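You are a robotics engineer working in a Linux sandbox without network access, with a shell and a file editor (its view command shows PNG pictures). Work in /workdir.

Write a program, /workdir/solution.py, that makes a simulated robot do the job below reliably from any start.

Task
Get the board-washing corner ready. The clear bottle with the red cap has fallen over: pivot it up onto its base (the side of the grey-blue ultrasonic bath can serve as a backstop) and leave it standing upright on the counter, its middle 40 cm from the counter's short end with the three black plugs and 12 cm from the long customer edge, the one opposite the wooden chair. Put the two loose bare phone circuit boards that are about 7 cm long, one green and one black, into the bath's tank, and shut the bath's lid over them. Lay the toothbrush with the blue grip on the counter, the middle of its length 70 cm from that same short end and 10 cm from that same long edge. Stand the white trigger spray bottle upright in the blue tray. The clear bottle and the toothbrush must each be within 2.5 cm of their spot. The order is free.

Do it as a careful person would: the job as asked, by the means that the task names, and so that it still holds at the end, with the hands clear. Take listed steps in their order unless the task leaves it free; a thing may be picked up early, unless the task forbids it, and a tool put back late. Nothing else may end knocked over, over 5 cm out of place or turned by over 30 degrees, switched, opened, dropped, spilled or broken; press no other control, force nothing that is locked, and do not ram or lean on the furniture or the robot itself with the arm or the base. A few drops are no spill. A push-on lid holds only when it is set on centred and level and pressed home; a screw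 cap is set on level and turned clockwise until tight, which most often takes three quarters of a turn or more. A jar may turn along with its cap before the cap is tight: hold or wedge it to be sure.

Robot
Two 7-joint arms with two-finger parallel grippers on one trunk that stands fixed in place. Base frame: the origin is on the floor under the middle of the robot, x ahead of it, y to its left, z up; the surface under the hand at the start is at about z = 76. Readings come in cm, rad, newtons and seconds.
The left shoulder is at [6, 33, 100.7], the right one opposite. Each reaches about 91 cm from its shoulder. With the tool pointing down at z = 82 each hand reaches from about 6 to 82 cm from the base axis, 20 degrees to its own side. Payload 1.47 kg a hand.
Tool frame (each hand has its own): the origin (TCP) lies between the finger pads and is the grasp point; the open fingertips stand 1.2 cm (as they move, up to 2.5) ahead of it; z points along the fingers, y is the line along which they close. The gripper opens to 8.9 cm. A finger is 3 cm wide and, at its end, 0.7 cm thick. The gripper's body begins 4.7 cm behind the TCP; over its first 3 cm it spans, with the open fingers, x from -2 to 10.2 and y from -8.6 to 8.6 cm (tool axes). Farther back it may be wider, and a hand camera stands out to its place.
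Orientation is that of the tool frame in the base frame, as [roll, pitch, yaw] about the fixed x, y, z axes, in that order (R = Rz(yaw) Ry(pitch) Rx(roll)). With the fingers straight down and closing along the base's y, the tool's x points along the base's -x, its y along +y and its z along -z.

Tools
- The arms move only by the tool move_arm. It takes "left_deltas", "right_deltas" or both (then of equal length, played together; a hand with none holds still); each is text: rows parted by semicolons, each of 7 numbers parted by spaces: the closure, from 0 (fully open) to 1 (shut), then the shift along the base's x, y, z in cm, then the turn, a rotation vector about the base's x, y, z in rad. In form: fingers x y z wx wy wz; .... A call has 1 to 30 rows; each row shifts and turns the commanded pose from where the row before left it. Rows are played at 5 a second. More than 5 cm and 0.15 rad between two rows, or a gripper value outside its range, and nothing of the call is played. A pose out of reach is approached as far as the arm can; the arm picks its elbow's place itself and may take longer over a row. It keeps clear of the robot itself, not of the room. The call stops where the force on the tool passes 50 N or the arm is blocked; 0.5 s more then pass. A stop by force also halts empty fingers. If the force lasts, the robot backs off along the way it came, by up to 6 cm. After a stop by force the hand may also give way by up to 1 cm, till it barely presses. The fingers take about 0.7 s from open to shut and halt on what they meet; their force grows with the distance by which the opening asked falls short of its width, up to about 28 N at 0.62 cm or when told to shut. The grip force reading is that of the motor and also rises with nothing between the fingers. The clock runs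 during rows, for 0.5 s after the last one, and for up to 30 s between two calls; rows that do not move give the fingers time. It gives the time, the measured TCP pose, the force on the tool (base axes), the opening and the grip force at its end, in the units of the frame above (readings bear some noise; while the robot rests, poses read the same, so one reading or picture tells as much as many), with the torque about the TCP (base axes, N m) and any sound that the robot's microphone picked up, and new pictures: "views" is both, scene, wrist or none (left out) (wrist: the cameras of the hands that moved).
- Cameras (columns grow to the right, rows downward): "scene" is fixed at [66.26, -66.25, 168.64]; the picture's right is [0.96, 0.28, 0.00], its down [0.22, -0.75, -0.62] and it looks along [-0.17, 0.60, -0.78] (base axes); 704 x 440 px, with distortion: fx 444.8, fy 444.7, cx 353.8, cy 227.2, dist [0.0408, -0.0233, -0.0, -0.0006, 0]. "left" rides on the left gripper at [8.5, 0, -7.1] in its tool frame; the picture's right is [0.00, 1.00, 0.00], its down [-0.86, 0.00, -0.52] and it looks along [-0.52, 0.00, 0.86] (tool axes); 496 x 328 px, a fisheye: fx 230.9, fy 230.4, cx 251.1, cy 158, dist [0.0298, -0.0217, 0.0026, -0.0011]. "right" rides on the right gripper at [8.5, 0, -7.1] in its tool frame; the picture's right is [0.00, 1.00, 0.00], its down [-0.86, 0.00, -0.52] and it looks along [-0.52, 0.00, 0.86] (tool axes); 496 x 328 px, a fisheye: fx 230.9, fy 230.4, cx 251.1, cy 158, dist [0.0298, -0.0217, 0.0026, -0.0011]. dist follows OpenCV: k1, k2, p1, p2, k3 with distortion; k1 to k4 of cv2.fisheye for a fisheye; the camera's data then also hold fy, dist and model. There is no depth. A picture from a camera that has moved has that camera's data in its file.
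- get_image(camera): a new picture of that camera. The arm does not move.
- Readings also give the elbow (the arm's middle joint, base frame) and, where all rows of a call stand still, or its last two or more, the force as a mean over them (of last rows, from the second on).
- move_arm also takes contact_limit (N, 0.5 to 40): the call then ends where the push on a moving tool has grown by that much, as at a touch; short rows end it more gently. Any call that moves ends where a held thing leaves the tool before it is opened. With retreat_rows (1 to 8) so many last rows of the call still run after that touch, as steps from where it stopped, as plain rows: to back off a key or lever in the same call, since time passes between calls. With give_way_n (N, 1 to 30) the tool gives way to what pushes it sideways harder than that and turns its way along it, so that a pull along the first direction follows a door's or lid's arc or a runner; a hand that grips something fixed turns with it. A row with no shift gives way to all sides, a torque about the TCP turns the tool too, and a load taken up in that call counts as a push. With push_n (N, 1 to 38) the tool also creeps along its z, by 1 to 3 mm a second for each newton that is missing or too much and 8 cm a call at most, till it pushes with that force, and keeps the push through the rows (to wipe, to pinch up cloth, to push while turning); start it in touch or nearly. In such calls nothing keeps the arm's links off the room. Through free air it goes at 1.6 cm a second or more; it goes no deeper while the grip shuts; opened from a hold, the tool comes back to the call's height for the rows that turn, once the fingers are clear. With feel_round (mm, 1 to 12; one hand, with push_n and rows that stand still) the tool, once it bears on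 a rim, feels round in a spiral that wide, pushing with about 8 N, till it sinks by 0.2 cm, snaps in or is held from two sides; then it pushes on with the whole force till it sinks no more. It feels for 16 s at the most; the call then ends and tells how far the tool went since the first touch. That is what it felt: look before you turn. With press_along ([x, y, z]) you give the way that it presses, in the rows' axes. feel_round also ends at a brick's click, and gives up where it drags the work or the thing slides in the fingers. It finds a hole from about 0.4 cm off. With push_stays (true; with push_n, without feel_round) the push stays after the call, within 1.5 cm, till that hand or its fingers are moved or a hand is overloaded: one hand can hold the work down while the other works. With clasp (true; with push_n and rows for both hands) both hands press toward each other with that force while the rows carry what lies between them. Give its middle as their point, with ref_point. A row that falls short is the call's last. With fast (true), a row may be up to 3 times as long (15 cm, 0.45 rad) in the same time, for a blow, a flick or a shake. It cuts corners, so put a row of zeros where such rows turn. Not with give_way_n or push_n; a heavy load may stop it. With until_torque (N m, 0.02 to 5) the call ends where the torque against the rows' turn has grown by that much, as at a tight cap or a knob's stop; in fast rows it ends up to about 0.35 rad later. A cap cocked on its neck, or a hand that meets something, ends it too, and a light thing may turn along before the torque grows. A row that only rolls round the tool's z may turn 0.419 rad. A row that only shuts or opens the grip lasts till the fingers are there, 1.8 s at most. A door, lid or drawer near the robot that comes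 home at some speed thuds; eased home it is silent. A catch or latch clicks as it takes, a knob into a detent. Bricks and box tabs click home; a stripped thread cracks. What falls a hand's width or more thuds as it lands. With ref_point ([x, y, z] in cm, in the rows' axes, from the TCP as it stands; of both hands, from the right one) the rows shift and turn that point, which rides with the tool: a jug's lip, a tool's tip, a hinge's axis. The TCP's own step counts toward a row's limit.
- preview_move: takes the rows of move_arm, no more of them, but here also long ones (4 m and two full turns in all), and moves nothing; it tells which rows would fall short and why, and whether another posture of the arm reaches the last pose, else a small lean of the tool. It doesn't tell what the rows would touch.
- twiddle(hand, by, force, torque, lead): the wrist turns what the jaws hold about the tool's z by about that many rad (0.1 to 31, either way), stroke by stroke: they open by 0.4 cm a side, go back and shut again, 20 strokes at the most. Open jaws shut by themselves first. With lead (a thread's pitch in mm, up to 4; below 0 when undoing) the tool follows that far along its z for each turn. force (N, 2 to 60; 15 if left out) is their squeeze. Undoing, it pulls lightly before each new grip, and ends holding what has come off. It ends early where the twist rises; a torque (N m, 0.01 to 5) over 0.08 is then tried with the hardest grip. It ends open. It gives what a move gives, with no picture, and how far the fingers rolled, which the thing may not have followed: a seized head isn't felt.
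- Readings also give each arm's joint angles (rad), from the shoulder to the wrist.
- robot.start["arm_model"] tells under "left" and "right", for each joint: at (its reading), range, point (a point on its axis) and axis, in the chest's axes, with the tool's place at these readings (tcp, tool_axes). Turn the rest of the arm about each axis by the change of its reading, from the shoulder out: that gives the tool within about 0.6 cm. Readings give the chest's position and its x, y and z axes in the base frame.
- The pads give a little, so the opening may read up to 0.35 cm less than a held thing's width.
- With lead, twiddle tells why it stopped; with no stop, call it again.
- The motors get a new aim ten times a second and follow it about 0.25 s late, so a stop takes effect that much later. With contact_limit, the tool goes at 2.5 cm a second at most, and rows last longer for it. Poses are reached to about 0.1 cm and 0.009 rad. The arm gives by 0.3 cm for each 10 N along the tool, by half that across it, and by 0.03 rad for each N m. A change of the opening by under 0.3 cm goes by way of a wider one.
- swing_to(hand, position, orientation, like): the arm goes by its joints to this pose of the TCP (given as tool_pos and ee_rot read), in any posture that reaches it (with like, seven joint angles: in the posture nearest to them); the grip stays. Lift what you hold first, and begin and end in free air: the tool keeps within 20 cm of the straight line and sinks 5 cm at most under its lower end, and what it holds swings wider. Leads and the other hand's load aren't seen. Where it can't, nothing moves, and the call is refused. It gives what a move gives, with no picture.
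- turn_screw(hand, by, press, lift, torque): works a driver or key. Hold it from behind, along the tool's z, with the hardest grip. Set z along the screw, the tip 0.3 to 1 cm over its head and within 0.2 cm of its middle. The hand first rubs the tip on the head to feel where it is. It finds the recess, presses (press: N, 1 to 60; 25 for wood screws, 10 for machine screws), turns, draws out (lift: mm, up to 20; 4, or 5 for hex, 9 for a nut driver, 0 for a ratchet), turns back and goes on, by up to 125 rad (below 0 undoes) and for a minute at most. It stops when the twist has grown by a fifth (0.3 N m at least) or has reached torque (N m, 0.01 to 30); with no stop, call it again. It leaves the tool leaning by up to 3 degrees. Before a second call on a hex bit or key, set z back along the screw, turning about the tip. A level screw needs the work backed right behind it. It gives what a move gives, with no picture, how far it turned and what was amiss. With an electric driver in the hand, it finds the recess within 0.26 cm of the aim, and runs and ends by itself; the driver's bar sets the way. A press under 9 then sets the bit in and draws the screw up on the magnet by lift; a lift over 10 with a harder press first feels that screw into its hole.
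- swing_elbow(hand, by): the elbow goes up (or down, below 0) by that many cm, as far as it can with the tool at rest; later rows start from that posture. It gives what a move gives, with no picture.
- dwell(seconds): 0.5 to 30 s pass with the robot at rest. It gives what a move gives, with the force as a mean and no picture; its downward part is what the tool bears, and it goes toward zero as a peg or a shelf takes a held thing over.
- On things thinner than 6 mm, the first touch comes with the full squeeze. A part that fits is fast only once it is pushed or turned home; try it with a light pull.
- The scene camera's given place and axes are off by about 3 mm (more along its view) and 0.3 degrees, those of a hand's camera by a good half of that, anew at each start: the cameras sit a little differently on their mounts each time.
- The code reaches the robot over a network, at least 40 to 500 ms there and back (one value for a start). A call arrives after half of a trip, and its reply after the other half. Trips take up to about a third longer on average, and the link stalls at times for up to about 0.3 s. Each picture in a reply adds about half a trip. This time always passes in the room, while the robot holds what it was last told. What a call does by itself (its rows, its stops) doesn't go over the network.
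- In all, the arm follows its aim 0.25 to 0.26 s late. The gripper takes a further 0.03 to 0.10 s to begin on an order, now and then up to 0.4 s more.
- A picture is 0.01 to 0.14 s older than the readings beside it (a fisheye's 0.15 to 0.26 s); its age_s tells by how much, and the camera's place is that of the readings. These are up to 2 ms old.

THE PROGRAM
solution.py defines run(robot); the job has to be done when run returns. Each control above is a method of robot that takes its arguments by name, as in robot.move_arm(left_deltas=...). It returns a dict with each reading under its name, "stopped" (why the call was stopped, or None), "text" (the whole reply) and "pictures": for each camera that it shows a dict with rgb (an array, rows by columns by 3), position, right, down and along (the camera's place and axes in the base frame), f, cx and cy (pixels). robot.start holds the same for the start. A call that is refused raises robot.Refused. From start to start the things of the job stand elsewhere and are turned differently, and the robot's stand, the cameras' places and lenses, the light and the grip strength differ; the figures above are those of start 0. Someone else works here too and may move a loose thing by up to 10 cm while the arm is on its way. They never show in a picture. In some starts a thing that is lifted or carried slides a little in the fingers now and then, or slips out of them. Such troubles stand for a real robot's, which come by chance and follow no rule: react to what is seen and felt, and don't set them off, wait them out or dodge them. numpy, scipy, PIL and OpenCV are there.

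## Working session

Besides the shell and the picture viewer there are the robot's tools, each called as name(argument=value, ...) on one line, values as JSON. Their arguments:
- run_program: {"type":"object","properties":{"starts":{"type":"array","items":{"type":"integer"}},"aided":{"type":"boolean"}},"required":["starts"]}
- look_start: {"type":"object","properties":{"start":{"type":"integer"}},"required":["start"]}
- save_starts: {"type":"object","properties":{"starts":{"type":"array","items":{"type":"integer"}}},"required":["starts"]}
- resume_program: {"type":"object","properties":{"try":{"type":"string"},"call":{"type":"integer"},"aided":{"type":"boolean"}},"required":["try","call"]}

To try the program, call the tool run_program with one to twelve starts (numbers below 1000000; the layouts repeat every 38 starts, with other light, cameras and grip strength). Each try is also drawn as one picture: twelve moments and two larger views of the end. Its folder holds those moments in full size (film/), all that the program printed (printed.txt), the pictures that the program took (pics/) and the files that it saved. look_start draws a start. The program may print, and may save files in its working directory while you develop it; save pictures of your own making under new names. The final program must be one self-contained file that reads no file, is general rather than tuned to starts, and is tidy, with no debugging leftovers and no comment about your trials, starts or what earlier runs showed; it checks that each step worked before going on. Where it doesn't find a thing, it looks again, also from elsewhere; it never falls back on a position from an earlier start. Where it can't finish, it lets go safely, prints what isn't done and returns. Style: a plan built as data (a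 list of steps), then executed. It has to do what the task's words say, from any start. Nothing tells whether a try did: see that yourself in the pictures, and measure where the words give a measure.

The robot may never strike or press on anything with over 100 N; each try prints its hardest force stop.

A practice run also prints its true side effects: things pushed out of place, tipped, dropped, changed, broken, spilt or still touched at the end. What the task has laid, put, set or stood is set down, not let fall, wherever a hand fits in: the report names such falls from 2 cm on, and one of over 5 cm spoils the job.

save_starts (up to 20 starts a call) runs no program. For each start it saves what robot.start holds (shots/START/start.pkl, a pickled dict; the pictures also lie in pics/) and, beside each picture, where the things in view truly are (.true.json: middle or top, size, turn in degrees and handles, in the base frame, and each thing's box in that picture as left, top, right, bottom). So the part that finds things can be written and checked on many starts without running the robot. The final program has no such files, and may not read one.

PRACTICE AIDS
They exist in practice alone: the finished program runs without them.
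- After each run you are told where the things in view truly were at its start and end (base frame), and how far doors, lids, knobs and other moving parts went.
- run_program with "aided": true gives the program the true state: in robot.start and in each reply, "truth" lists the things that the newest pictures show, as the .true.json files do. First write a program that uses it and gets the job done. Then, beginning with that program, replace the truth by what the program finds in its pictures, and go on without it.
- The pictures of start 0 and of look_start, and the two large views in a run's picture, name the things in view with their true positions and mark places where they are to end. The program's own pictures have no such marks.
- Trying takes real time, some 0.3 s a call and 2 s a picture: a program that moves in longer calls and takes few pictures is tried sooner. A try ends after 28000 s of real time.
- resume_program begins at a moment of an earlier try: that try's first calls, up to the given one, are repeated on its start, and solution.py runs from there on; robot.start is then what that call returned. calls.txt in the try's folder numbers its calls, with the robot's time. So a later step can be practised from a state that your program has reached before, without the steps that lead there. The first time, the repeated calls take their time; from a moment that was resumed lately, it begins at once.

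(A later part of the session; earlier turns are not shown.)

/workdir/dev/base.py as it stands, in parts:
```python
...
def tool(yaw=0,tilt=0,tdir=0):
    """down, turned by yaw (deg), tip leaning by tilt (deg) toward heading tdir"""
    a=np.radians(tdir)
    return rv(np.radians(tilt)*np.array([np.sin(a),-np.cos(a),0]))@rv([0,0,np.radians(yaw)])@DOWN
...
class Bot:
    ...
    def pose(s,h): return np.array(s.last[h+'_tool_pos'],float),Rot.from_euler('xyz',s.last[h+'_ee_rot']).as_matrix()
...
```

```bash
cd /workdir
cat > src/10_geometry.py <<'E'
"""Get the board-washing corner ready.

PLAN, at the end of the file, lists the steps. Each step finds its thing in the pictures, searches
for a way that the arm can follow clear of everything else, looks again from close by, acts, and
checks the result. Lengths are in cm and angles in degrees unless a name says otherwise.
"""
import heapq
from dataclasses import dataclass, field
from itertools import product
from typing import Callable, NamedTuple

import cv2
import numpy as np
from scipy.optimize import minimize
from scipy.spatial.transform import Rotation

# ------------------------------------------------------------------------------------ geometry

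X, Y, UP = np.eye(3)
TOP = 76.0                                  # height of the counter
HANDS = ("left", "right")


class Trouble(Exception):
    """A step can't go on as planned."""


def unit(vector):
    return vector / np.linalg.norm(vector, axis=-1, keepdims=True)


def turn(axis, degrees):
    return Rotation.from_rotvec(np.radians(degrees) * np.asarray(axis, float)).as_matrix()


def heading(vector):
    return np.degrees(np.arctan2(vector[1], vector[0]))


def wrapped(degrees):
    return (degrees + 180) % 360 - 180


def apart(a, b):
    """Level distance between points."""
    return np.linalg.norm((np.asarray(a) - b)[..., :2], axis=-1)


class Pose(NamedTuple):
    p: np.ndarray
    R: np.ndarray

    @property
    def yaw(self):
        return heading(self.R[:, 0])

    def at(self, local):
        return self.p + np.asarray(local, float) @ self.R.T

    def local(self, points):
        return (np.asarray(points, float) - self.p) @ self.R

    def times(self, other):
        return Pose(self.at(other.p), self.R @ other.R)

    def inverse(self):
        return Pose(-self.p @ self.R, self.R.T)

    def shifted(self, shift):
        return Pose(self.p + shift, self.R)

    def raised(self, by):
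        return self.shifted(by * UP)

    def backed(self, by):
        return self.shifted(-by * self.R[:, 2])

    def offset(self, other):
        """Shift and rotation vector (rad) that lead from this pose to the other."""
        return other.p - self.p, Rotation.from_matrix(other.R @ self.R.T).as_rotvec()

    def near(self, other, cm, degrees):
        shift, spin = self.offset(other)
        return np.linalg.norm(shift) < cm and np.linalg.norm(spin) < np.radians(degrees)


def level(point, yaw=0.0):
    """The pose of a thing that rests on the counter under the point."""
    return Pose(np.array([point[0], point[1], TOP]), turn(UP, yaw))


def downward(yaw, pitch=0.0, roll=0.0):
    """Tool axes with the camera side toward yaw; pitch leans the fingertips toward that side."""
    return turn(UP, yaw) @ turn(X, roll) @ turn(Y, -pitch) @ np.diag([1.0, -1.0, -1.0])


def between(poses, step, step_rad):
    """Positions and axes along the straight lines through the poses, without the first."""
    points, axes = [], []
    for a, b in zip(poses, poses[1:]):
        shift, spin = a.offset(b)
        count = int(max(np.linalg.norm(shift) / step, np.linalg.norm(spin) / step_rad)) + 1
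        part = np.arange(1, count + 1)[:, None] / count
        points.append(a.p + part * shift)
        axes.append(Rotation.from_rotvec(part * spin).as_matrix() @ a.R)
    return np.concatenate(points), np.concatenate(axes)


E
cat > src/20_shapes.py <<'E'
# -------------------------------------------------------------------------------------- shapes
# A shape is a list of rounded boxes (middle, half sizes of the core, radius) in a thing's frame.
# The counter's frame starts at the corner of the customer edge and the end with the plugs; its x
# leads away from the customer edge and its y off the end, so the counter lies at y < 0.

BOTTLE_SPOT = (12.0, -40.0, 0.0)
BRUSH_SPOT = (10.0, -70.0, 0.0)
BOARDS = ("green board", "black board")

CAP_HEIGHT = 19.05                          # of the cap's middle over the bottle's base
BOTTLE_RADIUS = 3.25
HEEL = 0.8                                  # rounding of the edge of the bottle's base
BOARD_LENGTH = 7.2
TANK_FLOOR = 5.3
HINGE = np.array([-5.2, 0.0, 10.1])         # the lid's, in the bath's frame
LID_OPEN = 100.0
TRAY_FLOOR = 0.35


def block(low, high):
    low, high = np.array(low, float), np.array(high, float)
    return (low + high) / 2, (high - low) / 2, 0.0


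def rod(low, high, radius):
    return *block(low, high)[:2], radius


def ball(middle, radius):
    return rod(middle, middle, radius)


SHAPES = {
    "counter": [block((0, -160, -30), (80, 0, 0)),
                block((29, -160, 0), (80, -46, 2.5))],              # small things lying about
    "fixtures": [block((27, -3.7, 0), (60, 0, 17.3)),               # socket board
                 block((29.5, -8.5, 7), (55, -3.7, 15)),            # plugs
                 block((31, -24, 0), (34, -4, 4)),                  # cord
                 block((48.5, -39, 0), (60, -15, 9.5)),             # warmer
                 block((42, -104, 0), (66, -86, 9)),                # soldering stand
                 block((26, -160, 0), (60, -136, 14)),              # meter and its stand
                 block((-60, -165, 0), (80, -160, 120))],           # wall
    "bath": [block((-5.2, -7.8, 0), (-3.6, 7.8, 9.8)), block((3.6, -7.8, 0), (5.2, 7.8, 9.8)),
             block((-5.2, -7.8, 0), (5.2, -6.4, 9.8)), block((-5.2, 6.4, 0), (5.2, 7.8, 9.8)),
             block((-5.2, -13.6, 0), (5.2, -7.8, 7.4))],
    "lid": [block((0, -7.8, -0.2), (10.4, 7.8, 0.3)), block((8.3, -2.9, 0), (9.3, 2.9, 2.6))],
    "bottle": [rod((-1, -1, 2.3), (1, 1, 9.5), 2.2), ball((0, 0, 12.8), 2.9),
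               rod((0, 0, 15.5), (0, 0, 18.8), 1.9)],
    "board": [block((-3.6, -2.2, 0), (3.6, 2.2, 0.3))],
    "brush": [rod((-8.8, 0, 0.8), (8.8, 0, 0.8), 0.8)],
    "tray": [block((-8, -5, 0), (8, 5, 1.6))],
    "sprayer": [rod((-2.8, -0.6, 2.3), (2.8, 0.6, 11), 2.3), rod((-1, 0, 15), (1, 0, 15), 2.4),
                rod((0, 0, 17), (0, 0, 22), 1.6), rod((-5, -0.4, 23.6), (3, 0.4, 26), 1.0),
                rod((-4.2, 0, 20.2), (-4.2, 0, 23), 0.7)],
    "robot": [block((-15, -48, 66), (17, 48, 75)), rod((-12, 0, 75), (-12, 0, 200), 4),
              rod((6, 33, 75), (6, 33, 100), 6.5), rod((6, -33, 75), (6, -33, 100), 6.5)],
}
SHAPES.update(dict.fromkeys(BOARDS, SHAPES["board"]))

WIDEST = 8.9
PAD_RADIUS = 0.38
PALM = [rod((-1.1, -4.2, -9.3), (2.0, 4.2, -5.7), 1.0), rod((-1.1, -2.2, -13.5), (1.3, 2.2, -11.5), 2.6),
        rod((0, 0, -23), (0, 0, -17), 4.4), rod((-5.35, -1.7, -11.65), (-5.35, 1.7, -8.65), 0.35),
        ball((9.3, 0, -8.3), 1.9), ball((7, 0, -10.2), 0.9), ball((5.3, 0, -11.4), 0.9)]


def spheres(shape, pose=None):
    """Rows of x, y, z, radius that fill the shape."""
    rows = []
    for middle, half, radius in shape:
        ticks = [np.linspace(-h, h, int(np.ceil(h / 1.25)) + 1) for h in half]
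        rows += [(*(middle + offset), radius) for offset in product(*ticks)]
    rows = np.array(rows)
    if pose is not None:
        rows[:, :3] = pose.at(rows[:, :3])
    return rows


def fingertip(opening):
    """How far the fingertips stand ahead of the TCP."""
    return np.interp(opening, [0, 1.8, 3.6, 4.9, 6.2, 7.6, 8.9], [2.45, 2.5, 2.44, 2.3, 2.08, 1.71, 1.24])


def mirrored(rows):
    return np.vstack([rows, rows * [1, -1, 1, 1]])


@cache
def finger_spheres(opening):
    y, z = opening / 2, fingertip(opening)
    return mirrored(spheres([rod((-1.17, y + PAD_RADIUS, z - 3.7), (1.17, y + PAD_RADIUS, z - PAD_RADIUS), PAD_RADIUS),
                             rod((-0.6, y + 0.85, z - 3.4), (0.6, y + 0.85, z - 1.4), 0.42)]))


@cache
def palm_spheres(opening):
    y, z = opening / 2, fingertip(opening)
    links = [rod((-0.7, y + 0.7, z - 4.7), (0.7, y + 0.7, z - 4.7), 0.8),
             rod((-0.5, y + 2.0, z - 6.2), (0.5, y + 2.0, z - 6.2), 0.85),
             ball((0, y + 3.3, z - 8.0), 0.95), ball((0, y / 2 + 4.2, z / 2 - 8.5), 0.9)]
    return np.vstack([mirrored(spheres(links)), spheres(PALM)])


def underside(rows, axes):
    """Height of the lowest point of spheres in the tool frame, over the TCP."""
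    return np.min(rows[:, :3] @ axes[2] - rows[:, 3])


def resting(point, axes, opening):
    """The tool pose whose fingertips stand astride the point, their lowest corner at its height."""
    corner = np.array([-1.17 * np.tanh(15 * axes[2, 0]), 0, fingertip(opening) - PAD_RADIUS])
    place = point - axes @ corner
    place[2] = point[2] - underside(finger_spheres(opening), axes)
    return Pose(place, axes)


def lid_pose(bath, degrees):
    return bath.times(Pose(HINGE, turn(Y, -degrees)))


class Solids:
    """The shapes of things at their poses, ready for distance queries."""

    def __init__(self, poses):
        boxes = [(name, pose, *box) for name, pose in poses.items() for box in SHAPES[name]]
        self.names = np.array([box[0] for box in boxes])
        self.axes = np.array([pose.R for _, pose, *_ in boxes])
        self.middles = np.array([pose.at(middle) for _, pose, middle, *_ in boxes])
        self.halves = np.array([box[3] for box in boxes])
        self.radii = np.array([box[4] for box in boxes])

    def gaps(self, points, without=(), within=12.0):
        """Distance from each point to the nearest solid, at most `within`."""
        flat = points.reshape(-1, 3)
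        extents = np.einsum("mij,mj->mi", np.abs(self.axes), self.halves) + self.radii[:, None] + within
        close = ((self.middles + extents > flat.min(0)) & (self.middles - extents < flat.max(0))).all(1)
        least = np.full(len(flat), within)
        for i in np.flatnonzero(close & ~np.isin(self.names, without)):
            x, y, z = np.abs(self.axes[i].T @ (flat - self.middles[i]).T) - self.halves[i][:, None]
            outside = np.sqrt(np.maximum(x, 0) ** 2 + np.maximum(y, 0) ** 2 + np.maximum(z, 0) ** 2)
            inside = np.minimum(np.maximum(np.maximum(x, y), z), 0)
            least = np.minimum(least, outside + inside - self.radii[i])
        return least.reshape(points.shape[:-1])

    def clearance(self, rows, points, axes, without):
        """Least distance of spheres in the tool frame as the tool runs through the poses."""
        middles = points[:, None] + rows[:, :3] @ axes.transpose(0, 2, 1)
        return np.min(self.gaps(middles, without, within=8.0) - rows[:, 3])


E
cat > src/30_planning.py <<'E'
# ------------------------------------------------------------------------------------ planning

SAFE_HEIGHT = TOP + 37.0                    # the TCP clears everything on the counter here
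LEAST_GAP = 0.15


class Arm:
    """Kinematics of one arm, for many postures at once."""

    def __init__(self, model, chest):
        self.zero = np.array(model["at"])
        self.low, self.high = np.array(model["range"]).T
        self.points = chest.at(model["point"])
        self.axes = unit(np.array(model["axis"]) @ chest.R.T)
        self.tool = chest.times(Pose(np.array(model["tcp"]), np.array(model["tool_axes"]).T))
        self.cross = np.array([np.cross(np.eye(3), axis) for axis in self.axes])
        self.shoulder, elbow, wrist = self.points[[0, 3, 4]]
        self.span = np.linalg.norm(elbow - self.shoulder) + np.linalg.norm(wrist - elbow)
        self.wrist = self.tool.local(wrist)

    def forward(self, joints):
        """TCP, tool axes, and a point and the axis of each joint."""
        angle = (joints - self.zero)[..., None, None]
        turns = np.eye(3) + np.sin(angle) * self.cross + (1 - np.cos(angle)) * (self.cross @ self.cross)
        R, shift = np.tile(np.eye(3), (len(joints), 1, 1)), 0.0
        points, axes = np.empty((2, len(joints), 7, 3))
        for j in range(7):
            points[:, j], axes[:, j] = R @ self.points[j] + shift, R @ self.axes[j]
            R = R @ turns[:, j]
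            shift = points[:, j] - R @ self.points[j]
        return R @ self.tool.p + shift, R @ self.tool.R, points, axes

    def solve(self, joints, point, tool_axes, rounds):
        """Least joint motion toward a pose, as the arm itself makes it; also tells which arrived."""
        for _ in range(rounds):
            tcp, R, points, axes = self.forward(joints)
            spin = Rotation.from_matrix(tool_axes @ R.transpose(0, 2, 1)).as_rotvec()
            error = np.hstack([(point - tcp) / 30, spin])
            J = np.concatenate([np.cross(axes, tcp[:, None] - points) / 30, axes], 2)
            step = (J @ np.linalg.solve(J.transpose(0, 2, 1) @ J + 3e-4 * np.eye(6), error[..., None]))[..., 0]
            joints = joints + step / np.maximum(1, np.abs(step).max(1, keepdims=True) / 0.4)
        return joints, np.linalg.norm(error, axis=1) < 0.005

    def reaches(self, pose):
        x, y, z = pose.local(self.shoulder)
        return np.hypot(np.hypot(x, y) - np.hypot(*self.wrist[:2]), z - self.wrist[2]) < self.span - 0.3

    def postures(self, pose):
        """Elbow-up postures that reach the pose."""
        facing = np.radians(heading(pose.p - self.shoulder)) * self.axes[0, 2]
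        seeds = np.array([[facing + swivel, 0.2, -swivel, 1.6, 0, 1.3, roll]
                          for swivel in (-0.9, 0, 0.9) for roll in (-2.1, 0, 2.1)])
        joints, arrived = self.solve(seeds, pose.p, pose.R, 20)
        return (joints[arrived] + np.pi) % (2 * np.pi) - np.pi

    def links(self, joints):
        """Middles of spheres along the upper arm, the forearm and the wrist."""
        points = self.forward(joints)[2]
        stretches = [(0, 3, (0.6, 1.0)), (3, 4, np.linspace(0.15, 1, 7)), (4, 6, (0.5,))]
        return np.stack([points[:, a] + part * (points[:, b] - points[:, a])
                         for a, b, parts in stretches for part in parts], 1)

    def comfort(self, joints, solids, without=()):
        """Above zero where a posture is usable, and higher the more room it leaves."""
        to_limit = np.minimum(joints - self.low, self.high - joints).min(1) - 0.12
        elbow = np.minimum(joints[:, 3] - 0.6, 2.85 - joints[:, 3]) * 4
        wrist = np.minimum(joints[:, 5] + 1.2, 2.75 - joints[:, 5]) * 2
        links = self.links(joints)
        room = (solids.gaps(links[:, 2:], without).min(1) - 6.5) / 5
        elbow_up = (links[:, 1, 2] - self.shoulder[2] + 2) / 25
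        return np.min([to_limit, elbow, wrist, room, elbow_up], axis=0)

    def above(self, pose):
        """A pose at the safe height near this one, from which the arm can swing."""
        out = (pose.p - self.shoulder) * [1, 1, 0]
        place = self.shoulder + unit(out) * np.clip(np.linalg.norm(out), 30, 52)
        lean = np.cross(pose.R[:, 2], -UP)
        upright = Rotation.from_rotvec(lean * max(0, 1 - 0.3 / (np.linalg.norm(lean) + 1e-9))).as_matrix()
        return Pose(np.array([place[0], place[1], SAFE_HEIGHT]), upright @ pose.R)


@dataclass
class Leg:
    """A stretch of motion in straight lines through poses."""
    poses: list
    opening: float
    touches: tuple = ()                     # things that the fingers and the load may touch
    carries: str = ""                       # the thing in the hand
    load: np.ndarray = None                 # its spheres in the tool frame
    room: float = 1.5                       # clearance wished for

    def clearance(self, start, solids):
        points, axes = between([start, *self.poses], 1.5, 0.1)
        front = finger_spheres(self.opening)
        if self.load is not None:
            front = np.vstack([front, self.load])
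        return min(solids.clearance(front, points, axes, (self.carries, "counter", *self.touches)),
                   solids.clearance(palm_spheres(self.opening), points, axes, (self.carries,)))


@dataclass
class Option:
    """One way to do a stage of a step; `then` yields the ways to do the next stage."""
    cost: float
    legs: dict
    then: Callable = None


@dataclass
class Route:
    """Track of postures through some legs; each row of the arrays is one way to begin."""
    joints: np.ndarray
    comfort: np.ndarray
    first: np.ndarray                       # the posture to swing to, or NaN to go on from here
    legs: dict = field(default_factory=dict)
    hand: str = ""

    def extended(self, arm, poses, solids, without=()):
        joints, comfort, trail = self.joints, self.comfort, []
        if not len(joints):
            return self
        for point, axes in zip(*between(poses, 4.0, 0.2)):
            after, arrived = arm.solve(joints, point, axes, 4)
            comfort = np.where(arrived & (np.abs(after - joints).max(1) < 0.7), comfort, -1)
            joints = after
            trail.append(after)
            if comfort.max() < 0:
                break
        comfort = np.minimum(comfort, arm.comfort(np.vstack(trail), solids, without).reshape(len(trail), -1).min(0))
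        usable = comfort > 0
        return Route(joints[usable], comfort[usable], self.first[usable], self.legs, self.hand)

    @property
    def start(self):
        return next(iter(self.legs.values())).poses[0]

    @property
    def swing(self):
        """The posture to swing to first, or None if the arm can go on from where it is."""
        direct = np.isnan(self.first[:, 0])
        best = np.argmax(np.minimum(self.comfort, 0.6) + 0.45 * direct)
        return None if direct[best] else self.first[best]


class Planner:
    """Searches options, cheapest first, for one that an arm can follow clear of everything."""

    def __init__(self, arms, poses, joints, solids):
        self.arms, self.poses, self.joints, self.solids = arms, poses, joints, solids
        self.effort = 600                   # tracks that may still be tried

    def fresh(self, options, hands=HANDS):
        """A route for either hand, which may begin with a swing."""
        pairs = [(self.strain(hand, option), hand, option) for option in options for hand in hands]
        return self.cheapest(pairs, lambda hand, option: self.lead_in(hand, option))

    def onward(self, options, hand):
        """A route that goes straight on from where the hand is."""
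        return self.follow_up(options, self.here(hand), self.poses[hand])

    def follow_up(self, options, route, end):
        return self.cheapest([(0, route.hand, option) for option in options], lambda *_: route, end)

    def here(self, hand):
        return Route(self.joints[hand][None], np.ones(1), np.full((1, 7), np.nan), hand=hand)

    def strain(self, hand, option):
        """Favours the nearer arm, and a way that begins where the hand already is."""
        start = next(iter(option.legs.values())).poses[0]
        stays = start.near(self.poses[hand], 12, 25) + start.near(self.poses[hand], 2.5, 6)
        return 0.1 * abs(apart(start.p, self.arms[hand].shoulder) - 45) - 2 * stays

    def lead_in(self, hand, option):
        """The ways to reach the option's first pose: straight from here, or from a swing above it."""
        arm, leg = self.arms[hand], next(iter(option.legs.values()))
        start, high = leg.poses[0], arm.above(leg.poses[0])
        postures = arm.postures(high)
        ways = [(self.here(hand), self.poses[hand]), (Route(postures, np.ones(len(postures)), postures), high)]
        routes = [route.extended(arm, [origin, start], self.solids) for route, origin in ways
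                  if Leg([start], leg.opening).clearance(origin, self.solids)
                  > min(2.5, Leg([start], leg.opening).clearance(start, self.solids) - 0.5)]
        if routes:
            return Route(*(np.concatenate([getattr(route, name) for route in routes])
                           for name in ("joints", "comfort", "first")), hand=hand)
        return None

    def penalty(self, option, start):
        total = 0.0
        for leg in option.legs.values():
            gap = leg.clearance(start, self.solids)
            if gap < LEAST_GAP:
                return None
            total += 6 * max(0, leg.room - gap)
            start = leg.poses[-1]
        return total

    def cheapest(self, pairs, begin, end=None):
        queue = [(extra + option.cost, i, False, hand, option) for i, (extra, hand, option) in enumerate(pairs)]
        heapq.heapify(queue)
        while queue and self.effort > 0:
            cost, i, weighed, hand, option = heapq.heappop(queue)
            arm = self.arms[hand]
            poses = [pose for leg in option.legs.values() for pose in leg.poses]
            start = poses[0] if end is None else end
            if not weighed:
                penalty = self.penalty(option, start) if all(map(arm.reaches, poses)) else None
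                if penalty is not None:
                    heapq.heappush(queue, (cost + penalty, i, True, hand, option))
                continue
            self.effort -= 1
            route = begin(hand, option)
            if route is None:
                continue
            carried = tuple(leg.carries for leg in option.legs.values())
            route = route.extended(arm, [start, *poses], self.solids, carried)
            if len(route.joints):
                route.legs = {**route.legs, **option.legs}
                if option.then:
                    route = self.follow_up(option.then(), route, poses[-1])
                if route:
                    return route
        return None


E
sed -i 's/^from itertools import product/from functools import cache\nfrom itertools import product/' src/10_geometry.py
```

```text
(no output)
```

```bash
cd /workdir && ls -la . src dev && cat src/10_geometry.py src/20_shapes.py
```

```text
.:
total 48
drwxr-xr-x  9 agent agent 4096 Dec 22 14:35 .
drwxr-xr-x 22 root  root  4096 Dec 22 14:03 ..
drwxr-xr-x  3 agent agent 4096 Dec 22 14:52 dev
drwxr-xr-x  2 agent agent 4096 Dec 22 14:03 pics
drwxr-xr-x  7 agent agent 4096 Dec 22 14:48 runs
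drwxr-xr-x 40 agent agent 4096 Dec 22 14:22 shots
-rw-r--r--  1 agent agent 4158 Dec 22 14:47 solution.py
drwxr-xr-x  2 agent agent 4096 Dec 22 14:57 src
drwxr-xr-x  3 agent agent 4096 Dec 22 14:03 start0
drwxr-xr-x  2 agent agent 4096 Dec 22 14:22 v

dev:
total 32
drwxr-xr-x 3 agent agent 4096 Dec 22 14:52 .
drwxr-xr-x 9 agent agent 4096 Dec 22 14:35 ..
drwxr-xr-x 2 agent agent 4096 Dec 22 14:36 __pycache__
-rw-r--r-- 1 agent agent 5205 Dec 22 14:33 base.py
-rw-r--r-- 1 agent agent 1305 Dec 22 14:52 kin.py
-rw-r--r-- 1 agent agent  822 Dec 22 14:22 mont.py
-rw-r--r-- 1 agent agent  697 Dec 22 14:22 tab.py

src:
total 32
drwxr-xr-x 2 agent agent  4096 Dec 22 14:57 .
drwxr-xr-x 9 agent agent  4096 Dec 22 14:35 ..
-rw-r--r-- 1 agent agent  3348 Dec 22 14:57 10_geometry.py
-rw-r--r-- 1 agent agent  6949 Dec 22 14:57 20_shapes.py
-rw-r--r-- 1 agent agent 10825 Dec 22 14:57 30_planning.py
"""Get the board-washing corner ready.

PLAN, at the end of the file, lists the steps. Each step finds its thing in the pictures, searches
for a way that the arm can follow clear of everything else, looks again from close by, acts, and
checks the result. Lengths are in cm and angles in degrees unless a name says otherwise.
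"""
import heapq
from dataclasses import dataclass, field
from functools import cache
from itertools import product
from typing import Callable, NamedTuple

import cv2
import numpy as np
from scipy.optimize import minimize
from scipy.spatial.transform import Rotation

# ------------------------------------------------------------------------------------ geometry

X, Y, UP = np.eye(3)
TOP = 76.0                                  # height of the counter
HANDS = ("left", "right")


class Trouble(Exception):
    """A step can't go on as planned."""


def unit(vector):
    return vector / np.linalg.norm(vector, axis=-1, keepdims=True)


def turn(axis, degrees):
    return Rotation.from_rotvec(np.radians(degrees) * np.asarray(axis, float)).as_matrix()


def heading(vector):
    return np.degrees(np.arctan2(vector[1], vector[0]))


def wrapped(degrees):
    return (degrees + 180) % 360 - 180


def apart(a, b):
    """Level distance between points."""
    return np.linalg.norm((np.asarray(a) - b)[..., :2], axis=-1)


class Pose(NamedTuple):
    p: np.ndarray
    R: np.ndarray

    @property
    def yaw(self):
        return heading(self.R[:, 0])

    def at(self, local):
        return self.p + np.asarray(local, float) @ self.R.T

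    def local(self, points):
        return (np.asarray(points, float) - self.p) @ self.R

    def times(self, other):
        return Pose(self.at(other.p), self.R @ other.R)

    def inverse(self):
        return Pose(-self.p @ self.R, self.R.T)

    def shifted(self, shift):
        return Pose(self.p + shift, self.R)

    def raised(self, by):
        return self.shifted(by * UP)

    def backed(self, by):
        return self.shifted(-by * self.R[:, 2])

    def offset(self, other):
        """Shift and rotation vector (rad) that lead from this pose to the other."""
        return other.p - self.p, Rotation.from_matrix(other.R @ self.R.T).as_rotvec()

    def near(self, other, cm, degrees):
        shift, spin = self.offset(other)
        return np.linalg.norm(shift) < cm and np.linalg.norm(spin) < np.radians(degrees)


def level(point, yaw=0.0):
    """The pose of a thing that rests on the counter under the point."""
    return Pose(np.array([point[0], point[1], TOP]), turn(UP, yaw))


def downward(yaw, pitch=0.0, roll=0.0):
    """Tool axes with the camera side toward yaw; pitch leans the fingertips toward that side."""
    return turn(UP, yaw) @ turn(X, roll) @ turn(Y, -pitch) @ np.diag([1.0, -1.0, -1.0])


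def between(poses, step, step_rad):
    """Positions and axes along the straight lines through the poses, without the first."""
    points, axes = [], []
    for a, b in zip(poses, poses[1:]):
        shift, spin = a.offset(b)
        count = int(max(np.linalg.norm(shift) / step, np.linalg.norm(spin) / step_rad)) + 1
        part = np.arange(1, count + 1)[:, None] / count
        points.append(a.p + part * shift)
        axes.append(Rotation.from_rotvec(part * spin).as_matrix() @ a.R)
    return np.concatenate(points), np.concatenate(axes)


# -------------------------------------------------------------------------------------- shapes
# A shape is a list of rounded boxes (middle, half sizes of the core, radius) in a thing's frame.
# The counter's frame starts at the corner of the customer edge and the end with the plugs; its x
# leads away from the customer edge and its y off the end, so the counter lies at y < 0.

BOTTLE_SPOT = (12.0, -40.0, 0.0)
BRUSH_SPOT = (10.0, -70.0, 0.0)
BOARDS = ("green board", "black board")

CAP_HEIGHT = 19.05                          # of the cap's middle over the bottle's base
BOTTLE_RADIUS = 3.25
HEEL = 0.8                                  # rounding of the edge of the bottle's base
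BOARD_LENGTH = 7.2
TANK_FLOOR = 5.3
HINGE = np.array([-5.2, 0.0, 10.1])         # the lid's, in the bath's frame
LID_OPEN = 100.0
TRAY_FLOOR = 0.35


def block(low, high):
    low, high = np.array(low, float), np.array(high, float)
    return (low + high) / 2, (high - low) / 2, 0.0


def rod(low, high, radius):
    return *block(low, high)[:2], radius


def ball(middle, radius):
    return rod(middle, middle, radius)


SHAPES = {
    "counter": [block((0, -160, -30), (80, 0, 0)),
                block((29, -160, 0), (80, -46, 2.5))],              # small things lying about
    "fixtures": [block((27, -3.7, 0), (60, 0, 17.3)),               # socket board
                 block((29.5, -8.5, 7), (55, -3.7, 15)),            # plugs
                 block((31, -24, 0), (34, -4, 4)),                  # cord
                 block((48.5, -39, 0), (60, -15, 9.5)),             # warmer
                 block((42, -104, 0), (66, -86, 9)),                # soldering stand
                 block((26, -160, 0), (60, -136, 14)),              # meter and its stand
                 block((-60, -165, 0), (80, -160, 120))],           # wall
    "bath": [block((-5.2, -7.8, 0), (-3.6, 7.8, 9.8)), block((3.6, -7.8, 0), (5.2, 7.8, 9.8)),
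             block((-5.2, -7.8, 0), (5.2, -6.4, 9.8)), block((-5.2, 6.4, 0), (5.2, 7.8, 9.8)),
             block((-5.2, -13.6, 0), (5.2, -7.8, 7.4))],
    "lid": [block((0, -7.8, -0.2), (10.4, 7.8, 0.3)), block((8.3, -2.9, 0), (9.3, 2.9, 2.6))],
    "bottle": [rod((-1, -1, 2.3), (1, 1, 9.5), 2.2), ball((0, 0, 12.8), 2.9),
               rod((0, 0, 15.5), (0, 0, 18.8), 1.9)],
    "board": [block((-3.6, -2.2, 0), (3.6, 2.2, 0.3))],
    "brush": [rod((-8.8, 0, 0.8), (8.8, 0, 0.8), 0.8)],
    "tray": [block((-8, -5, 0), (8, 5, 1.6))],
    "sprayer": [rod((-2.8, -0.6, 2.3), (2.8, 0.6, 11), 2.3), rod((-1, 0, 15), (1, 0, 15), 2.4),
                rod((0, 0, 17), (0, 0, 22), 1.6), rod((-5, -0.4, 23.6), (3, 0.4, 26), 1.0),
                rod((-4.2, 0, 20.2), (-4.2, 0, 23), 0.7)],
    "robot": [block((-15, -48, 66), (17, 48, 75)), rod((-12, 0, 75), (-12, 0, 200), 4),
              rod((6, 33, 75), (6, 33, 100), 6.5), rod((6, -33, 75), (6, -33, 100), 6.5)],
}
SHAPES.update(dict.fromkeys(BOARDS, SHAPES["board"]))

WIDEST = 8.9
PAD_RADIUS = 0.38
PALM = [rod((-1.1, -4.2, -9.3), (2.0, 4.2, -5.7), 1.0), rod((-1.1, -2.2, -13.5), (1.3, 2.2, -11.5), 2.6),
        rod((0, 0, -23), (0, 0, -17), 4.4), rod((-5.35, -1.7, -11.65), (-5.35, 1.7, -8.65), 0.35),
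        ball((9.3, 0, -8.3), 1.9), ball((7, 0, -10.2), 0.9), ball((5.3, 0, -11.4), 0.9)]


def spheres(shape, pose=None):
    """Rows of x, y, z, radius that fill the shape."""
    rows = []
    for middle, half, radius in shape:
        ticks = [np.linspace(-h, h, int(np.ceil(h / 1.25)) + 1) for h in half]
        rows += [(*(middle + offset), radius) for offset in product(*ticks)]
    rows = np.array(rows)
    if pose is not None:
        rows[:, :3] = pose.at(rows[:, :3])
    return rows


def fingertip(opening):
    """How far the fingertips stand ahead of the TCP."""
    return np.interp(opening, [0, 1.8, 3.6, 4.9, 6.2, 7.6, 8.9], [2.45, 2.5, 2.44, 2.3, 2.08, 1.71, 1.24])


def mirrored(rows):
    return np.vstack([rows, rows * [1, -1, 1, 1]])


@cache
def finger_spheres(opening):
    y, z = opening / 2, fingertip(opening)
    return mirrored(spheres([rod((-1.17, y + PAD_RADIUS, z - 3.7), (1.17, y + PAD_RADIUS, z - PAD_RADIUS), PAD_RADIUS),
                             rod((-0.6, y + 0.85, z - 3.4), (0.6, y + 0.85, z - 1.4), 0.42)]))


@cache
def palm_spheres(opening):
    y, z = opening / 2, fingertip(opening)
    links = [rod((-0.7, y + 0.7, z - 4.7), (0.7, y + 0.7, z - 4.7), 0.8),
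             rod((-0.5, y + 2.0, z - 6.2), (0.5, y + 2.0, z - 6.2), 0.85),
             ball((0, y + 3.3, z - 8.0), 0.95), ball((0, y / 2 + 4.2, z / 2 - 8.5), 0.9)]
    return np.vstack([mirrored(spheres(links)), spheres(PALM)])


def underside(rows, axes):
    """Height of the lowest point of spheres in the tool frame, over the TCP."""
    return np.min(rows[:, :3] @ axes[2] - rows[:, 3])


def resting(point, axes, opening):
    """The tool pose whose fingertips stand astride the point, their lowest corner at its height."""
    corner = np.array([-1.17 * np.tanh(15 * axes[2, 0]), 0, fingertip(opening) - PAD_RADIUS])
    place = point - axes @ corner
    place[2] = point[2] - underside(finger_spheres(opening), axes)
    return Pose(place, axes)


def lid_pose(bath, degrees):
    return bath.times(Pose(HINGE, turn(Y, -degrees)))


class Solids:
    """The shapes of things at their poses, ready for distance queries."""

    def __init__(self, poses):
        boxes = [(name, pose, *box) for name, pose in poses.items() for box in SHAPES[name]]
        self.names = np.array([box[0] for box in boxes])
        self.axes = np.array([pose.R for _, pose, *_ in boxes])
        self.middles = np.array([pose.at(middle) for _, pose, middle, *_ in boxes])
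        self.halves = np.array([box[3] for box in boxes])
        self.radii = np.array([box[4] for box in boxes])

    def gaps(self, points, without=(), within=12.0):
        """Distance from each point to the nearest solid, at most `within`."""
        flat = points.reshape(-1, 3)
        extents = np.einsum("mij,mj->mi", np.abs(self.axes), self.halves) + self.radii[:, None] + within
        close = ((self.middles + extents > flat.min(0)) & (self.middles - extents < flat.max(0))).all(1)
        least = np.full(len(flat), within)
        for i in np.flatnonzero(close & ~np.isin(self.names, without)):
            x, y, z = np.abs(self.axes[i].T @ (flat - self.middles[i]).T) - self.halves[i][:, None]
            outside = np.sqrt(np.maximum(x, 0) ** 2 + np.maximum(y, 0) ** 2 + np.maximum(z, 0) ** 2)
            inside = np.minimum(np.maximum(np.maximum(x, y), z), 0)
            least = np.minimum(least, outside + inside - self.radii[i])
        return least.reshape(points.shape[:-1])

    def clearance(self, rows, points, axes, without):
        """Least distance of spheres in the tool frame as the tool runs through the poses."""
        middles = points[:, None] + rows[:, :3] @ axes.transpose(0, 2, 1)
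        return np.min(self.gaps(middles, without, within=8.0) - rows[:, 3])
```

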